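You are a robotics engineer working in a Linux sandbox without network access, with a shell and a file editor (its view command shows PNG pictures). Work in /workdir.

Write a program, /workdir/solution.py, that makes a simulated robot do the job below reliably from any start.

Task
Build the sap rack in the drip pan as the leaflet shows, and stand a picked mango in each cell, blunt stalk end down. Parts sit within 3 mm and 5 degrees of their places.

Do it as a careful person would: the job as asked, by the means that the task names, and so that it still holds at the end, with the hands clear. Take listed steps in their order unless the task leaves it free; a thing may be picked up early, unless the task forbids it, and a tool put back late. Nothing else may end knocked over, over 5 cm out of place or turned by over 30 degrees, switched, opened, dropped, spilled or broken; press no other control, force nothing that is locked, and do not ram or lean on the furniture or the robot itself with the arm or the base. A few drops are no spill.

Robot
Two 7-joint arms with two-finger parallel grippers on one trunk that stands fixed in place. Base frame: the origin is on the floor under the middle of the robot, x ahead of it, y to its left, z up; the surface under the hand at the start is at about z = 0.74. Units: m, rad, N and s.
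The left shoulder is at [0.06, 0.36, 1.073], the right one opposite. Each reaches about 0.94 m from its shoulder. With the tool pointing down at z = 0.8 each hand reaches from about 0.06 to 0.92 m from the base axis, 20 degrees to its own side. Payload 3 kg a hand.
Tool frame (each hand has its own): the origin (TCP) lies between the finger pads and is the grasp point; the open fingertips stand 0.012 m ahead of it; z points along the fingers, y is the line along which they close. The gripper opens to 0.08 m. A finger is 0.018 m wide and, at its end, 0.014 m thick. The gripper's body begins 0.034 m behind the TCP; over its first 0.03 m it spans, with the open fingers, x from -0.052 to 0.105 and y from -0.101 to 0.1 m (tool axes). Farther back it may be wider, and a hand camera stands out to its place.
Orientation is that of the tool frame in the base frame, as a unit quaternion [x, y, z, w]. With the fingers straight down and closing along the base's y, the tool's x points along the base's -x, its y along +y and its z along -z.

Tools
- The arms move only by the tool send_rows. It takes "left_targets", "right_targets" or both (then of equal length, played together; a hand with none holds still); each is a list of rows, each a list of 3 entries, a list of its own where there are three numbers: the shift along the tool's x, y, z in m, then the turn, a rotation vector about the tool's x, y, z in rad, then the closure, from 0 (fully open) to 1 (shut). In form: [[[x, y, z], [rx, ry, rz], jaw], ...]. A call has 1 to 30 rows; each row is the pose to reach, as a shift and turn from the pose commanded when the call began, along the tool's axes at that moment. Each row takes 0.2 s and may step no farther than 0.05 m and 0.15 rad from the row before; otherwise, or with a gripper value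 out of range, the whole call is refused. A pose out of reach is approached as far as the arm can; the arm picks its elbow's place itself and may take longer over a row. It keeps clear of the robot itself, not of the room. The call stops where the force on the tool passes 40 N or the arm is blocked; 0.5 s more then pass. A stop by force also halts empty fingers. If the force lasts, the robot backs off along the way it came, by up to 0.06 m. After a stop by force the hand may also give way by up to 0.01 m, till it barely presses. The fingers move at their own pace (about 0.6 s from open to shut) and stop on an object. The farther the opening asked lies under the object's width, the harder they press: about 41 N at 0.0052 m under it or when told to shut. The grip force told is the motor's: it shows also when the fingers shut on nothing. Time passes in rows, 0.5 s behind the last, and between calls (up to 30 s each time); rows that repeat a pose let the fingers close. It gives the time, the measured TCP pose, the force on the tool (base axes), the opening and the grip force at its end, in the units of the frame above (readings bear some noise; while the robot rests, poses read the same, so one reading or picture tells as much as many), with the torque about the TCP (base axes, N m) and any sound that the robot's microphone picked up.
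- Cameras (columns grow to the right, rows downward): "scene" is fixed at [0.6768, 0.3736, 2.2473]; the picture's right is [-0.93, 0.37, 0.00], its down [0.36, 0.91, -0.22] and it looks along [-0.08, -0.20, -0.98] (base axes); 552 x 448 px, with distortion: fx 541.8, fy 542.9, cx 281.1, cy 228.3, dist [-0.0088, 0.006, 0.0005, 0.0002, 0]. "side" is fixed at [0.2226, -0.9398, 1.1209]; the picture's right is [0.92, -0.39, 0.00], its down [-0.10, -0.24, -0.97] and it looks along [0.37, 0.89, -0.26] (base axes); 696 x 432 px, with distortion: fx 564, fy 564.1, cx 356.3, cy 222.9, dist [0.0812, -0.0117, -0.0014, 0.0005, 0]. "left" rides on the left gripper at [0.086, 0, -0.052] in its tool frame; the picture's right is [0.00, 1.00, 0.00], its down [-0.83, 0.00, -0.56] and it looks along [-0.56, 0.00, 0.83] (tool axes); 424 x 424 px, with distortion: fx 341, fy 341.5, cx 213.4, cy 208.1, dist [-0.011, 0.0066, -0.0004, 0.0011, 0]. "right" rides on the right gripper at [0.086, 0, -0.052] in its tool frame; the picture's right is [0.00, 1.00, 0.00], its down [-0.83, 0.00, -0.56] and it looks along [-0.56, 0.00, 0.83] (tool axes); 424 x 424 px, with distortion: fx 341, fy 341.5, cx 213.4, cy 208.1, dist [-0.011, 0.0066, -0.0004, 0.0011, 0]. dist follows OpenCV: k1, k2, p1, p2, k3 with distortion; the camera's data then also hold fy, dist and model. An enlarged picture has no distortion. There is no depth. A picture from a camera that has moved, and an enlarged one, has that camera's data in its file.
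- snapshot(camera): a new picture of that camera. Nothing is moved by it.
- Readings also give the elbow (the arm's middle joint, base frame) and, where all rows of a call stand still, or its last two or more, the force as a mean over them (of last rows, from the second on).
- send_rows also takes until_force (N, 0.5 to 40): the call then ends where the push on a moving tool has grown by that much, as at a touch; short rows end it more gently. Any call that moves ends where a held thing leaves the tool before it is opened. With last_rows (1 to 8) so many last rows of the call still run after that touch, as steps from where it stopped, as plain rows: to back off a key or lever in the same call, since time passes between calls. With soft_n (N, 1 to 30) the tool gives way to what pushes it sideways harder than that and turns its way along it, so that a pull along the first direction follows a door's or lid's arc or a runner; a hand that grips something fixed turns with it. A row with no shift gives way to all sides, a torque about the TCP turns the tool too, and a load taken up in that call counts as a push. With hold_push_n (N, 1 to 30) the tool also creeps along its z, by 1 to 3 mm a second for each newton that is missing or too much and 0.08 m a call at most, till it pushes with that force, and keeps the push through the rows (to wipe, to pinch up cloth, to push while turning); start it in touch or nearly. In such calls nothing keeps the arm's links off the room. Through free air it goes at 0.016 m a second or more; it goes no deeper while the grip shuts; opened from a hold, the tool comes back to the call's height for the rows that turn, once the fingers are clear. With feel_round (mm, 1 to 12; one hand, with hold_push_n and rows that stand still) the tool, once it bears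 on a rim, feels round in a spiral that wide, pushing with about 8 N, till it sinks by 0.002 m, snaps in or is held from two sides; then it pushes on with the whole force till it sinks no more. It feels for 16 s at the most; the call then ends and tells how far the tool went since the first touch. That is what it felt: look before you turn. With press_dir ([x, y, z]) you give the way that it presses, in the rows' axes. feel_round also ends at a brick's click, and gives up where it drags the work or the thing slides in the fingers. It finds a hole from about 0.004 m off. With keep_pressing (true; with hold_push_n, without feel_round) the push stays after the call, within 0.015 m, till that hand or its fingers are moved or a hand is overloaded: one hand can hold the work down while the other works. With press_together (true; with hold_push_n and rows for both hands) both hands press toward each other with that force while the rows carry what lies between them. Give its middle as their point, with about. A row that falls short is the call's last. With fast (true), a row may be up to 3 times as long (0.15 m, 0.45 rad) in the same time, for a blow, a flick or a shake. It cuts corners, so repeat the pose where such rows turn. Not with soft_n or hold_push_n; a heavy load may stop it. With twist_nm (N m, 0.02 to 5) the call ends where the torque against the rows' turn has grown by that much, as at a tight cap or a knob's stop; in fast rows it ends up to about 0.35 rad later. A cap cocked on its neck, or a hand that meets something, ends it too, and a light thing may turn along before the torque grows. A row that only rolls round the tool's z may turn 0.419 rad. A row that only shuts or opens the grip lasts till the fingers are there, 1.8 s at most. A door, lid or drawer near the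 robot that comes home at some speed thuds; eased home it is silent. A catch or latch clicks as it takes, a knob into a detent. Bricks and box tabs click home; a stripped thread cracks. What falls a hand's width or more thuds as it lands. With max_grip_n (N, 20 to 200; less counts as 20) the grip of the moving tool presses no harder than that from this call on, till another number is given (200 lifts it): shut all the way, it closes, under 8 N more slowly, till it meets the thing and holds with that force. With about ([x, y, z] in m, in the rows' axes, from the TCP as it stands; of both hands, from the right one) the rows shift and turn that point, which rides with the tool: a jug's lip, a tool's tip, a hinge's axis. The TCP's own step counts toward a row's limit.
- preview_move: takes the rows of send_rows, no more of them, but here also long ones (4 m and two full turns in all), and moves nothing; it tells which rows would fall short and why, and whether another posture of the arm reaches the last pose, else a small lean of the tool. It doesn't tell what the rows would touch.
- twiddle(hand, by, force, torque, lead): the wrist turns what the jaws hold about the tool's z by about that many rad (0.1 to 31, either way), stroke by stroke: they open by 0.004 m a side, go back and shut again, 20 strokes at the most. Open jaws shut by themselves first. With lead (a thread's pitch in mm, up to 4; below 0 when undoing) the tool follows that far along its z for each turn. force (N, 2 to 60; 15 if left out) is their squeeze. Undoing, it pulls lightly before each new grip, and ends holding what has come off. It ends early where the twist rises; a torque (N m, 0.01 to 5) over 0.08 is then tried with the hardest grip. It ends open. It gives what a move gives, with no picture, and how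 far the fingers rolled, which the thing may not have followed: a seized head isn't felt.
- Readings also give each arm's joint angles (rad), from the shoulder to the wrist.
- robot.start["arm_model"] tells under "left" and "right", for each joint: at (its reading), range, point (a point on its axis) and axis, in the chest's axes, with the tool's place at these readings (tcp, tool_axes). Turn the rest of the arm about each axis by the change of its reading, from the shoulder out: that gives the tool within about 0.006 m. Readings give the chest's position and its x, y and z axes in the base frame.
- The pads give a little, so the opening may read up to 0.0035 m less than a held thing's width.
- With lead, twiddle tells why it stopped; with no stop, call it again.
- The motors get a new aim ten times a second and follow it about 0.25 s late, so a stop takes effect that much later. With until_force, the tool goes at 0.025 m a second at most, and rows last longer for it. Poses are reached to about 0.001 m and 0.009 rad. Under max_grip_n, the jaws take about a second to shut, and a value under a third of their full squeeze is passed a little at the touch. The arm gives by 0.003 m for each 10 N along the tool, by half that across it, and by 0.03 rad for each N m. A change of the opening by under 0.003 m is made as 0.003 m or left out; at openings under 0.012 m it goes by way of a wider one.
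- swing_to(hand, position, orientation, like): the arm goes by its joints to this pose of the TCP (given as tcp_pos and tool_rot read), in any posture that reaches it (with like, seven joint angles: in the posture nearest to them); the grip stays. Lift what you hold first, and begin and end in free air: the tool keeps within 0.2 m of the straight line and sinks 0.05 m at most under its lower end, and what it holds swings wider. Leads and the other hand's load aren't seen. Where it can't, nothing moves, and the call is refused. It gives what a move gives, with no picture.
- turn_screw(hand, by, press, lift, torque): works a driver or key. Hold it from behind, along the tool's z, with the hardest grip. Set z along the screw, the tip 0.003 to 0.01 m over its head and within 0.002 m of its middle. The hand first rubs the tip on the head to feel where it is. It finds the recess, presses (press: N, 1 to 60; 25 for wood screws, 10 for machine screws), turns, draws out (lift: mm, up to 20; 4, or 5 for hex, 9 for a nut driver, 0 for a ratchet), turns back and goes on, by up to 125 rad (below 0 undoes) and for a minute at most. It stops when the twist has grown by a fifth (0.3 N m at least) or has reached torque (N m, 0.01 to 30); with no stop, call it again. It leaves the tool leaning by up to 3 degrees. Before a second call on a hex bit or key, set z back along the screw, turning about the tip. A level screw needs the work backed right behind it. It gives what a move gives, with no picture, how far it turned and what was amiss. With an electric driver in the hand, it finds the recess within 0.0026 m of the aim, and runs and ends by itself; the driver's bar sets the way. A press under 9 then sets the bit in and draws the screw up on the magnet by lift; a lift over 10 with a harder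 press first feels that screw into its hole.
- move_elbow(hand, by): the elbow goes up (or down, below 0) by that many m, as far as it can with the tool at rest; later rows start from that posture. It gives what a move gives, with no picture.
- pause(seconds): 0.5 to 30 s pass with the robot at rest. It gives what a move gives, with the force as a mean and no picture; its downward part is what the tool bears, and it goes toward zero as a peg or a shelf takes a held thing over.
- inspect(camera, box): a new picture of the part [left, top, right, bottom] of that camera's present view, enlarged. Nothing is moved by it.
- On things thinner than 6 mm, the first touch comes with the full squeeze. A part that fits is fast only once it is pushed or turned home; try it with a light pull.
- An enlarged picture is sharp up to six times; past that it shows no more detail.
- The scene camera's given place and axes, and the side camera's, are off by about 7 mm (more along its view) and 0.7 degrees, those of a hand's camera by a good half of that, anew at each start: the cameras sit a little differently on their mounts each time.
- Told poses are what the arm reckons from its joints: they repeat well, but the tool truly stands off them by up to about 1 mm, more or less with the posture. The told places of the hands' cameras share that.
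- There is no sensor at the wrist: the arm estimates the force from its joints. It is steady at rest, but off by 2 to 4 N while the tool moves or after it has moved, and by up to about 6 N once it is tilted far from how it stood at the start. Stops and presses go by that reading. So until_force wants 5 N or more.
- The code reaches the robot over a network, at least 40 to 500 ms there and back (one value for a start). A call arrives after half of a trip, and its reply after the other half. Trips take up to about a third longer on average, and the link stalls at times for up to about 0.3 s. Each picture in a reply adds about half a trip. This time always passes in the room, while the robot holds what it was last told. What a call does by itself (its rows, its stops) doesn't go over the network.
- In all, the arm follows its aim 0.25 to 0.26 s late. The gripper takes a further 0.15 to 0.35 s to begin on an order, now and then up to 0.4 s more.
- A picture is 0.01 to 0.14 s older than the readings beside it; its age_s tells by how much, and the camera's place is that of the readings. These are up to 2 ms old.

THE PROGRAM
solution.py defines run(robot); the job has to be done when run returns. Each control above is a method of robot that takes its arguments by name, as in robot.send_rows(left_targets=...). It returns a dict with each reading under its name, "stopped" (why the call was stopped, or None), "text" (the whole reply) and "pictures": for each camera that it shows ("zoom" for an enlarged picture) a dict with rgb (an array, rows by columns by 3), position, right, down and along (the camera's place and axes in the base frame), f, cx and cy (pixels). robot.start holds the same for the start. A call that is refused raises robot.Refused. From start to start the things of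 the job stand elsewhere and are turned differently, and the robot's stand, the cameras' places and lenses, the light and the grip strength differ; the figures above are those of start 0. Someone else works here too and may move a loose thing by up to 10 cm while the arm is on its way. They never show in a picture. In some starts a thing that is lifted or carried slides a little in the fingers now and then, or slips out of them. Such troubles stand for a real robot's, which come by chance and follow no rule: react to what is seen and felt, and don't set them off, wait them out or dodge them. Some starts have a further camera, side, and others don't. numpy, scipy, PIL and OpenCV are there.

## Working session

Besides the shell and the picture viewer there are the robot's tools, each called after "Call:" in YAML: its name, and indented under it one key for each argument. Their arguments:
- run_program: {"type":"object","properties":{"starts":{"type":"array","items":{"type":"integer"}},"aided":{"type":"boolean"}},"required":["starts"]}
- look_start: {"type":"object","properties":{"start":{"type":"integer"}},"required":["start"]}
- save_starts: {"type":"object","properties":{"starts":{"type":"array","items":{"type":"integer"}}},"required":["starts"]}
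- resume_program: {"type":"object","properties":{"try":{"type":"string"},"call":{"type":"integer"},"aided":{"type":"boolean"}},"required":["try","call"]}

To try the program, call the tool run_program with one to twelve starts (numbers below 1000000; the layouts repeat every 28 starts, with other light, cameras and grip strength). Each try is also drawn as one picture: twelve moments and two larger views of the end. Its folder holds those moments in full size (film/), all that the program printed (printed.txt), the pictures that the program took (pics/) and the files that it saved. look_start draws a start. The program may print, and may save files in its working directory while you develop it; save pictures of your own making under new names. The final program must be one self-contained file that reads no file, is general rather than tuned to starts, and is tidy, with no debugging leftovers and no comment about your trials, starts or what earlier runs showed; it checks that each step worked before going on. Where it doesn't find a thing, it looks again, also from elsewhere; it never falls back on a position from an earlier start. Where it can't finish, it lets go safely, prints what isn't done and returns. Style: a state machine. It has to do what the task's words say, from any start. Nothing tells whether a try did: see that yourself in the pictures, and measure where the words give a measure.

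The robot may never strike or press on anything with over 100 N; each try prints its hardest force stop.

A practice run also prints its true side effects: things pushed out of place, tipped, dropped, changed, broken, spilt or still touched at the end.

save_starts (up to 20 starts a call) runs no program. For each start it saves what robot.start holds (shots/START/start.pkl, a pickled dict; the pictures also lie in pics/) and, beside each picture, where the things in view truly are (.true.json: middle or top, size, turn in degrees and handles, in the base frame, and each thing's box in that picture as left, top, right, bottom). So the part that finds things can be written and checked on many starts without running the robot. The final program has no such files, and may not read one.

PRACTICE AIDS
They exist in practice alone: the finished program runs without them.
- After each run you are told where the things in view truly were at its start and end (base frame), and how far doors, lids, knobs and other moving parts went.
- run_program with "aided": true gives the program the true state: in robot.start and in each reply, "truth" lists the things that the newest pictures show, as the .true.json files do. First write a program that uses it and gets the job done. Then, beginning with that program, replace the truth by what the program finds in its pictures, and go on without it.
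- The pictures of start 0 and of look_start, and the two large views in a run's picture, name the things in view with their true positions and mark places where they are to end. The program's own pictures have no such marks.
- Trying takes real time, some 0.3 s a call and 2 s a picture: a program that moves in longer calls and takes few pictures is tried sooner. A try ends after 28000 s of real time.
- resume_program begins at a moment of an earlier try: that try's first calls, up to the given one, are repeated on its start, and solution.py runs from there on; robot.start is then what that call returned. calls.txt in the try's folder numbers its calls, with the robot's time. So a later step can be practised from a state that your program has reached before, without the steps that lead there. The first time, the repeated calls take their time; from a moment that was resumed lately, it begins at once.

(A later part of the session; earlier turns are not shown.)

```bash
cd /workdir; wc -l src/*.py; cat build.sh; ls dev; ls | head -80
```

```text
   100 src/a_head.py
   310 src/b_shapes.py
   507 src/c_vision.py
   300 src/d_arm.py
   449 src/e_room.py
   613 src/f_job.py
  2279 total
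#!/bin/bash
# ./build.sh [debug]
cd /workdir
cat src/[a-z]_*.py > dev/lib.py
if [ "$1" = debug ]; then cat src/[a-z]_*.py dev/debug.py > solution.py; else cat src/[a-z]_*.py > solution.py; fi
cat src/[a-z]_*.py dev/debug.py > dev/libd.py
python3 -c "import ast;ast.parse(open('solution.py').read())"
b1.py
b2.py
b3.py
b4.py
b5.py
bundle_cam.pkl
bundle_tcp.pkl
core0.py
data.py
debug.py
ed.py
feas.py
fing0.pkl
fing1.pkl
geo0.py
kin0.py
lay.py
lib.py
libd.py
m.png
m1.py
m10.py
m11.py
m12.py
m13.py
m14.py
m15.py
m16.py
m17.py
m18.py
m19.py
m2.png
m2.py
m20.py
m21.py
m3.py
m4.py
m5.py
m6.py
m7.py
m8.py
m9.py
m_cam.png
m_tcp.png
mango.pkl
mg.py
mont.py
mounts.pkl
o1.txt
o2.txt
rep.py
res.py
rp.py
s1.py
s2.py
s3.py
s4.py
s5.py
s6.py
s7.py
sab.py
t1.py
t2.py
t3.py
t4.py
t5.py
t6.py
t7.py
t8.py
vis0.py
x0.py
x1.py
x2.py
x3.py
xh.py
build.sh
dev
pics
runs
shots
solution.py
src
start0
```

```bash
cd /workdir; cat src/a_head.py src/b_shapes.py
```

```text
"""Build the sap rack in the drip pan and stand a mango in each cell, stalk end down.

The hand cameras measure everything by fitting edge models of the parts to their
pictures. A state machine (Job) takes the parts in the leaflet's order: end plates,
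bearer rods, side rails, dividers, mangoes.

Lengths are in metres, except in the drawings of the parts, which are in millimetres.
A pose is a 4 x 4 matrix.
"""
from contextlib import suppress
from copy import copy
from dataclasses import dataclass, replace
from enum import Enum, auto
from functools import cache
from itertools import product

import cv2
import numpy as np
from scipy.interpolate import CubicSpline
from scipy.optimize import linear_sum_assignment
from scipy.spatial.transform import Rotation

MM = 1e-3
DEG = np.pi / 180
TABLE = 0.74
UP = np.array([0.0, 0.0, 1.0])


# ---------------------------------------------------------------- poses

def pose(rotation=np.eye(3), position=(0, 0, 0)):
    result = np.eye(4)
    result[:3, :3], result[:3, 3] = rotation, position
    return result


def shift(x=0.0, y=0.0, z=0.0):
    return pose(position=(x, y, z))


def turn(x=0.0, y=0.0, z=0.0):
    return pose(Rotation.from_rotvec([x, y, z]).as_matrix())


def level(x, y, z, yaw):
    return shift(x, y, z) @ turn(z=yaw)


def spun(frame, angle):
    """The pose turned about the vertical through its origin."""
    return pose((turn(z=angle) @ frame)[:3, :3], frame[:3, 3])


def inverse(frame):
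    return pose(frame[:3, :3].T, -frame[:3, :3].T @ frame[:3, 3])


def from_vector(vector):
    """The pose of a shift and a rotation vector."""
    return shift(*vector[:3]) @ turn(*vector[3:])


def to_vector(frame):
    return np.r_[frame[:3, 3], Rotation.from_matrix(frame[:3, :3]).as_rotvec()]


def gap(first, second):
    """Distance and angle between two poses."""
    vector = to_vector(inverse(first) @ second)
    return np.linalg.norm(vector[:3]), np.linalg.norm(vector[3:])


def apply(frame, points):
    return np.asarray(points) @ frame[:3, :3].T + frame[:3, 3]


def heading(frame):
    return np.arctan2(frame[1, 0], frame[0, 0])


def unit(vectors):
    return vectors / np.maximum(np.linalg.norm(vectors, axis=-1, keepdims=True), 1e-12)


def ramp(values, zero, one):
    return np.clip((values - zero) / (one - zero), 0, 1)


def grid(*axes):
    return np.array(list(product(*axes)), float)


def span(half, step):
    return np.arange(-round(half / step), round(half / step) + 1) * step


POINT_DOWN = turn(y=np.pi)
HALF_TURN = turn(z=np.pi)


# ---------------------------------------------------------------- drawings of the parts

class Shape:
    """Points on the edges of a one-coloured thing, and the blocks that hide what is behind it.

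    A sample is a point, the edge's direction and the normals on both its sides. One
    without a direction lies on a smooth surface and shows only on the outline. The `inner`
    samples have the thing's own colour on both sides, however it is seen.
    """

    def __init__(self, colour, samples, blocks=(), inner=()):
        self.outer = np.arange(len(samples) + len(inner)) < len(samples)
        samples = np.array([*samples, *inner], float).reshape(-1, 4, 3)
        self.colour = colour
        self.points, self.along = samples[:, 0] * MM, samples[:, 1]
        self.normals = samples[:, 2:]
        self.smooth = ~self.along.any(axis=1)
        self.blocks = np.array(blocks, float).reshape(-1, 3, 2) * MM

    def facing(self, eye):
        """Points, directions, outward normals and outline flags of the edges turned to the eye."""
        sight = unit(eye - self.points)
        front = np.einsum("nkj,nj->nk", self.normals, sight) > 0
        outline = front[:, 0] != front[:, 1]
        keep = outline | (front[:, 0] & ~self.smooth)
        outward = self.normals[keep].sum(axis=1)
        along = np.where(self.smooth[keep, None], unit(np.cross(outward, sight[keep])),
                         self.along[keep])
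        return self.points[keep], along, outward, (outline & self.outer)[keep]


def edge(start, end, first, second):
    start, end = np.array(start, float), np.array(end, float)
    count = int(np.clip(round(np.linalg.norm(end - start) / 2.5), 1, 50))
    return [(start + (end - start) * (i + 0.5) / count, unit(end - start), first, second)
            for i in range(count)]


def prism(profile, near, far):
    """Edge samples of an anticlockwise x-z profile drawn out along y."""
    corners = np.array(profile, float)
    sides = unit(np.roll(corners, -1, axis=0) - corners)
    normals = [(dz, 0, -dx) for dx, dz in sides]
    samples = []
    for i, ((x, z), (x2, z2)) in enumerate(zip(corners, np.roll(corners, -1, axis=0))):
        samples += edge((x, near, z), (x2, near, z2), normals[i], (0, -1, 0))
        samples += edge((x, far, z), (x2, far, z2), normals[i], (0, 1, 0))
        if sides[i - 1, 0] * sides[i, 1] > sides[i - 1, 1] * sides[i, 0]:
            samples += edge((x, near, z), (x, far, z), normals[i], normals[i - 1])
    return samples


def block_edges(x0, x1, y0, y1, z0, z1):
    return prism([(x0, z0), (x1, z0), (x1, z1), (x0, z1)], y0, y1)


def lathe(stations, radii, centres=0.0, flatness=1.0, around=32):
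    """Smooth samples of a body of elliptic sections along x."""
    angle = np.linspace(0, 2 * np.pi, around, endpoint=False)
    stations, radii, centres = (np.broadcast_to(v, np.shape(stations))[:, None]
                                for v in (stations, radii, centres))
    skin = np.stack([stations + 0 * angle, centres + radii * np.cos(angle),
                     flatness * radii * np.sin(angle)], axis=-1)
    normal = unit(np.cross(np.roll(skin, -1, 1) - np.roll(skin, 1, 1), np.gradient(skin, axis=0)))
    pairs = [(skin, np.roll(skin, 1, 1), normal, np.roll(normal, 1, 1)),
             (skin[1:], skin[:-1], normal[1:], normal[:-1])]
    return [sample for a, b, first, second in pairs
            for sample in np.stack([(a + b) / 2, 0 * a, first, second], axis=2).reshape(-1, 4, 3)]


def slotted(colour, half, height, top=(), bottom=()):
    """A 5 mm plate with chamfered slots (place, width, depth); the origin is under its middle."""
    profile, cuts = [(-half, 0)], []
    for x, width, depth in sorted(bottom):
        a, b = x - width / 2, x + width / 2
        profile += [(a - 2, 0), (a, 2), (a, depth), (b, depth), (b, 2), (b + 2, 0)]
        cuts.append((a, b, depth, height))
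    profile += [(half, 0), (half, height)]
    for x, width, depth in sorted(top, reverse=True):
        a, b, foot = x - width / 2, x + width / 2, height - depth
        profile += [(b + 2, height), (b, height - 2), (b, foot),
                    (a, foot), (a, height - 2), (a - 2, height)]
        cuts.append((a, b, 0, foot))
    profile.append((-half, height))
    blocks, x = [], -half
    for a, b, z0, z1 in sorted(cuts):
        blocks += [(x, a, -2.5, 2.5, 0, height), (a, b, -2.5, 2.5, z0, z1)]
        x = b
    blocks.append((x, half, -2.5, 2.5, 0, height))
    return Shape(colour, prism(profile, -2.5, 2.5), blocks)


def rod_shape():
    samples = lathe(np.linspace(-140, 140, 57), 3.85, around=24)
    for side in (-1, 1):
        samples += lathe(np.array([143.5, 145.5])[::side] * side, 7, around=24)
        for x, face in ((142.5, -1), (146.5, 1)):
            for angle in np.linspace(0, 2 * np.pi, 36, endpoint=False):
                c, s = np.cos(angle), np.sin(angle)
                samples.append(((side * x, 7 * c, 7 * s), (0, -s, c), (0, c, s), (side * face, 0, 0)))
    return Shape("steel", samples, [(-146, 146, -2.9, 2.9, -2.9, 2.9),
                                   (-146.5, -142.5, -5, 5, -5, 5), (142.5, 146.5, -5, 5, -5, 5)])


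def mango_shape(squash=1.0):
    """A mango; its x points to the stalk, and a grip squashes it along y."""
    widths = [0, 6.1, 12.1, 17.6, 22.1, 25.4, 27.3, 28.1, 27.3, 24.0, 17.8, 9.5, 0]
    angle = np.linspace(0.04, np.pi - 0.04, 48)
    stations = -59.1 * np.cos(angle)
    radii = CubicSpline(np.linspace(0, np.pi, len(widths)), widths)(angle)
    centres = np.polyval([-1.62, 2.19, -6.03, 0, 1.5], stations / 55)
    return Shape("green", lathe(stations, squash * radii, squash * centres, 0.862 / squash, around=40),
                 [(-48, 52, -14, 6, -8, 8), (-28, 42, -17, 17, -13, 13), (-8, 28, -22, 24, -9, 9),
                  (-8, 28, -10, 12, -20, 20)])


def pan_shapes():
    samples, blocks = [], []
    for x in (-138, 138):
        samples += prism([(x + 2.9, 3), (x + 10, 3), (x + 10, 26), (x + 4.9, 26), (x + 2.9, 24)], -53, 53)
        samples += prism([(x - 10, 3), (x - 2.9, 3), (x - 2.9, 24), (x - 4.9, 26), (x - 10, 26)], -53, 53)
        stops = [(x - 10, x + 10, 53, 58.7, 3, 21.5), (x - 10, x + 10, -58.7, -53, 3, 21.5)]
        samples += [sample for stop in stops for sample in block_edges(*stop)]
        blocks += stops + [(x + 2.9, x + 10, -53, 53, 3, 26), (x - 10, x - 2.9, -53, 53, 3, 26)]
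    tops = [sample for sample in samples if sample[0][2] > 8]
    outside = [abs(abs(x) - 138) > 9.9 or abs(y) > 58.6 for (x, y, _), *_ in tops]
    sockets = Shape("dark", [sample for sample, outer in zip(tops, outside) if outer], blocks,
                    [sample for sample, outer in zip(tops, outside) if not outer])
    rim, inner_rim, walls = [], [], []
    for side in (-1, 1):
        for out, along, far, half in (((side, 0, 0), (0, 1, 0), 164.7, 65.8), ((0, side, 0), (1, 0, 0), 65.8, 164.7)):
            out, along = np.array(out), np.array(along)
            ends = np.array([far * out + end * half * along + 16 * UP for end in (-1, 1)])
            rim += edge(*ends, 9 * UP, out - 9 * UP)
            inner_rim += edge(*ends - 2.4 * out, UP, -out)
            walls.append(np.sort([ends[0], ends[1] - 2.4 * out - 16 * UP], axis=0).T)
    return [sockets, Shape("grey", rim, walls, inner_rim)]


def finger_shape(opening):
    """The black pads as the hand's camera sees them, in the tool frame."""
    to_camera = np.array([1, 0, -0.6])
    samples, blocks = [], []
    for side in (-1, 1):
        y = opening / MM / 2
        for start, end, outward in (((8.7, 8.5, 9.18), (8.55, 2.2, 9.16), (1, 0, 1)),
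                                    ((-8, 6.6, -6.5), (-8, 1.2, -6.5), (-1, 0, -1)),
                                    ((8.7, 9.47, 7), (8.67, 9.38, -4), (0, 1, 0))):
            a, b = ((np.add(p, (0, y, 0))) * (1, side, 1) for p in (start, end))
            samples += [(a + (b - a) * f, unit(b - a), 9 * to_camera,
                         np.multiply(outward, (1, side, 1)) - 9 * to_camera)
                        for f in np.linspace(0, 1, 12)]
        blocks += [(-9.5, 9.5, *sorted((side * y, side * (y + 15.5))), -7.5, 11.5),
                   (-11, 11, *sorted((side * (y + 7), side * (y + 27))), -36, -7)]
    return Shape("dark", samples), Shape("dark", [], blocks)


HAND_BLOCKS = np.array([(-21, 21, -102, 102, -107, -33), (-54, -19, -18, 18, -82, -43),
                        (19, 112, -18, 18, -97, -45), (-46, 46, -46, 46, -290, -105)]).reshape(-1, 3, 2) * MM


def slab(x0, x1, y0, y1, z0, z1, frame=np.eye(4), rounding=0.0):
    """An obstacle: the frame of its middle, its half sizes and a radius all round."""
    low, high = np.array([x0, y0, z0]) * MM, np.array([x1, y1, z1]) * MM
    return frame @ shift(*(low + high) / 2), (high - low) / 2, rounding * MM


def ball(x, y, z, radius):
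    return slab(x, x, y, y, z, z, rounding=radius)


@dataclass(eq=False)
class Kind:
    """What is known of a sort of thing, in its own frame."""
    name: str
    pieces: list                # (shape, pose) for the cameras
    slabs: list                 # its bulk, for keeping clear of it
    seats: list = ()            # its places in the pan's frame
    entry: float = 0.0          # the height over its seat at which it first meets the rack
    way_in: list = ()           # the poses, from its seat, by which it gets there, if not straight down
    grip_height: float = 0.0    # where the fingers take it
    thickness: float = 5 * MM

    @property
    def corners(self):
        return np.concatenate([apply(frame, grid(*[(-h - radius, h + radius) for h in half]))
                               for frame, half, radius in self.slabs])

    @property
    def balls(self):
        """Centres and radii of balls that fill it."""
        rows = []
        for frame, half, radius in self.slabs:
            steps = [np.linspace(-h, h, int(2 * h / 0.025) + 2) if h > 0.008 else [0] for h in half]
            rows += [(*p, radius + half.min()) for p in apply(frame, grid(*steps))]
        return np.array(rows)


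def whole(*shapes):
    return [(shape, np.eye(4)) for shape in shapes]


def tipped(aside, height, angle):
    """An end plate on one corner. Its groove leaves it hardly any play, so that corner feels for the end first."""
    return shift((52 + aside) * MM, 0, height * MM) @ turn(y=angle * DEG) @ shift(-52 * MM)


FLOOR = 5 * MM
RACK_TOP = FLOOR + 95 * MM
CELL = 69 * MM
LEAFLET_LEAN = turn(x=-36 * DEG)

PLATE = Kind("end plate",
             whole(slotted("pale", 52, 95, top=[(-34.5, 6, 18), (-17, 9, 60), (17, 9, 60), (34.5, 6, 18)])),
             [slab(-52, 52, -2.5, 2.5, 0, 95)],
             [level(x * CELL, 0, FLOOR, 90 * DEG) for x in (-2, 2)],
             entry=23 * MM, grip_height=84 * MM,
             way_in=[tipped(-2.5, 26, 4), tipped(-2.5, 12.5, 4), tipped(1.2, 12.5, 4), tipped(1.2, 12.5, 0)])
ROD = Kind("bearer rod", whole(rod_shape()), [slab(-142.5, 142.5, 0, 0, 0, 0, rounding=4)],
           [shift(0, y * MM, FLOOR + 39 * MM) for y in (-17, 17)],
           entry=62 * MM, grip_height=2.5 * MM, thickness=8 * MM)
RAIL = Kind("side rail",
            whole(slotted("blue", 152, 36, top=[(x, 6, 18) for x in (-69, 0, 69)],
                          bottom=[(-138, 6, 18), (138, 6, 18)])),
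            [slab(-152, 152, -2.5, 2.5, 0, 36)],
            [shift(0, y * CELL, RACK_TOP - 36 * MM) for y in (-0.5, 0.5)],
            entry=36 * MM, grip_height=28 * MM)
DIVIDER = Kind("cell divider", whole(slotted("orange", 52, 36, bottom=[(-34.5, 6, 18), (34.5, 6, 18)])),
               [slab(-52, 52, -2.5, 2.5, 0, 36)],
               [level(x * CELL, 0, RACK_TOP - 36 * MM, 90 * DEG) for x in (-1, 0, 1)],
               entry=36 * MM, grip_height=28 * MM)
MANGO = Kind("mango", whole(mango_shape()),
             [ball(-46, -5, 0, 13.5), ball(-31, -1, 0, 20), ball(-12, 1, 0, 24.5),
              ball(10, 1.5, 0, 27), ball(31, 0, 0, 26)],
             [shift(x * CELL, 0, FLOOR + 98.5 * MM) @ turn(y=90 * DEG) for x in (-1.5, -0.5, 0.5, 1.5)],
             entry=62 * MM, thickness=51.8 * MM)
GRIPPED_MANGO = replace(MANGO, pieces=whole(mango_shape(squash=0.955)))
PAN = Kind("drip pan", whole(*pan_shapes()),
           [slab(-165, 165, -66, 66, 0, 3.5), slab(-165, 165, -66, -63, 0, 16), slab(-165, 165, 63, 66, 0, 16),
            slab(128, 165, -63, 63, 0, 26), slab(-165, -128, -63, 63, 0, 26)])
STAND = Kind("plate stand", [], [slab(-35, 35, -105, 105, 0, 8), slab(-28, -12, -105, 105, 0, 20),
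                                 slab(12, 28, -105, 105, 0, 20)])
REST = Kind("rail rest", [], [slab(-116, -100, -82, 82, 0, 22), slab(100, 116, -82, 82, 0, 22),
                              slab(-116, 116, -11, 11, 0, 8)])
LEAFLET = Kind("leaflet",
               [(Shape("pale", [s for s in block_edges(-210, 210, 0, 1, 0, 328) if s[0][2] < 120]),
                 LEAFLET_LEAN)],
               [slab(-210, 210, 0, 200, 0, 328, LEAFLET_LEAN, 3), slab(-1500, 1500, 215, 500, 0, 1500)])

PITCH = 42 * MM
STORES = {STAND: [(kind, shift(0, (i - 2) * PITCH, 8 * MM))
                  for i, kind in enumerate([PLATE] * 2 + [DIVIDER] * 3)],
          REST: [(kind, shift(0, (i - 1.5) * PITCH, 21 * MM if kind is ROD else 8 * MM))
                 for i, kind in enumerate([ROD] * 2 + [RAIL] * 2)]}
FIXTURES = [PAN, STAND, REST, LEAFLET]
FLAT_PARTS = [PLATE, RAIL, DIVIDER]
PARTS = [PLATE, ROD, RAIL, DIVIDER]
LEAFLET_ORDER = PARTS + [MANGO]


def lying_mango(x, y, yaw, flipped):
    return level(x, y, TABLE + 23.5 * MM, yaw) @ turn(y=-6.2 * DEG) @ turn(x=np.pi * flipped)


class Body:
    """A thing in the room. Its frame is its pose on its base: a body, an arm or none.

    `seat` is the number of its place in the rack, once it has been seen to sit there.
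    """

    def __init__(self, kind, frame, base=None):
        self.kind, self.frame, self.base = kind, frame, base
        self.riders = []
        self.seat = None

    def rebase(self, base):
        place = self.pose
        if self.base is not None:
            self.base.riders.remove(self)
        self.base = base
        if base is not None:
            base.riders.append(self)
        self.pose = place

    @property
    def pose(self):
        return self.frame if self.base is None else self.base.pose @ self.frame

    @pose.setter
    def pose(self, place):
        self.frame = place if self.base is None else inverse(self.base.pose) @ place

    def pieces(self, without=()):
        """Its shapes and those of the bodies that ride on it, in its own frame."""
        return self.kind.pieces + [(shape, rider.frame @ local) for rider in self.riders
                                   if rider not in without for shape, local in rider.kind.pieces]

    @property
    def corners(self):
        return np.concatenate([apply(body.pose, body.kind.corners) for body in [self] + self.riders])

    @property
    def middle(self):
        return apply(self.pose, self.kind.corners.mean(axis=0))

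    @property
    def slabs(self):
        return [(self.pose @ frame, half, rounding) for frame, half, rounding in self.kind.slabs]
```

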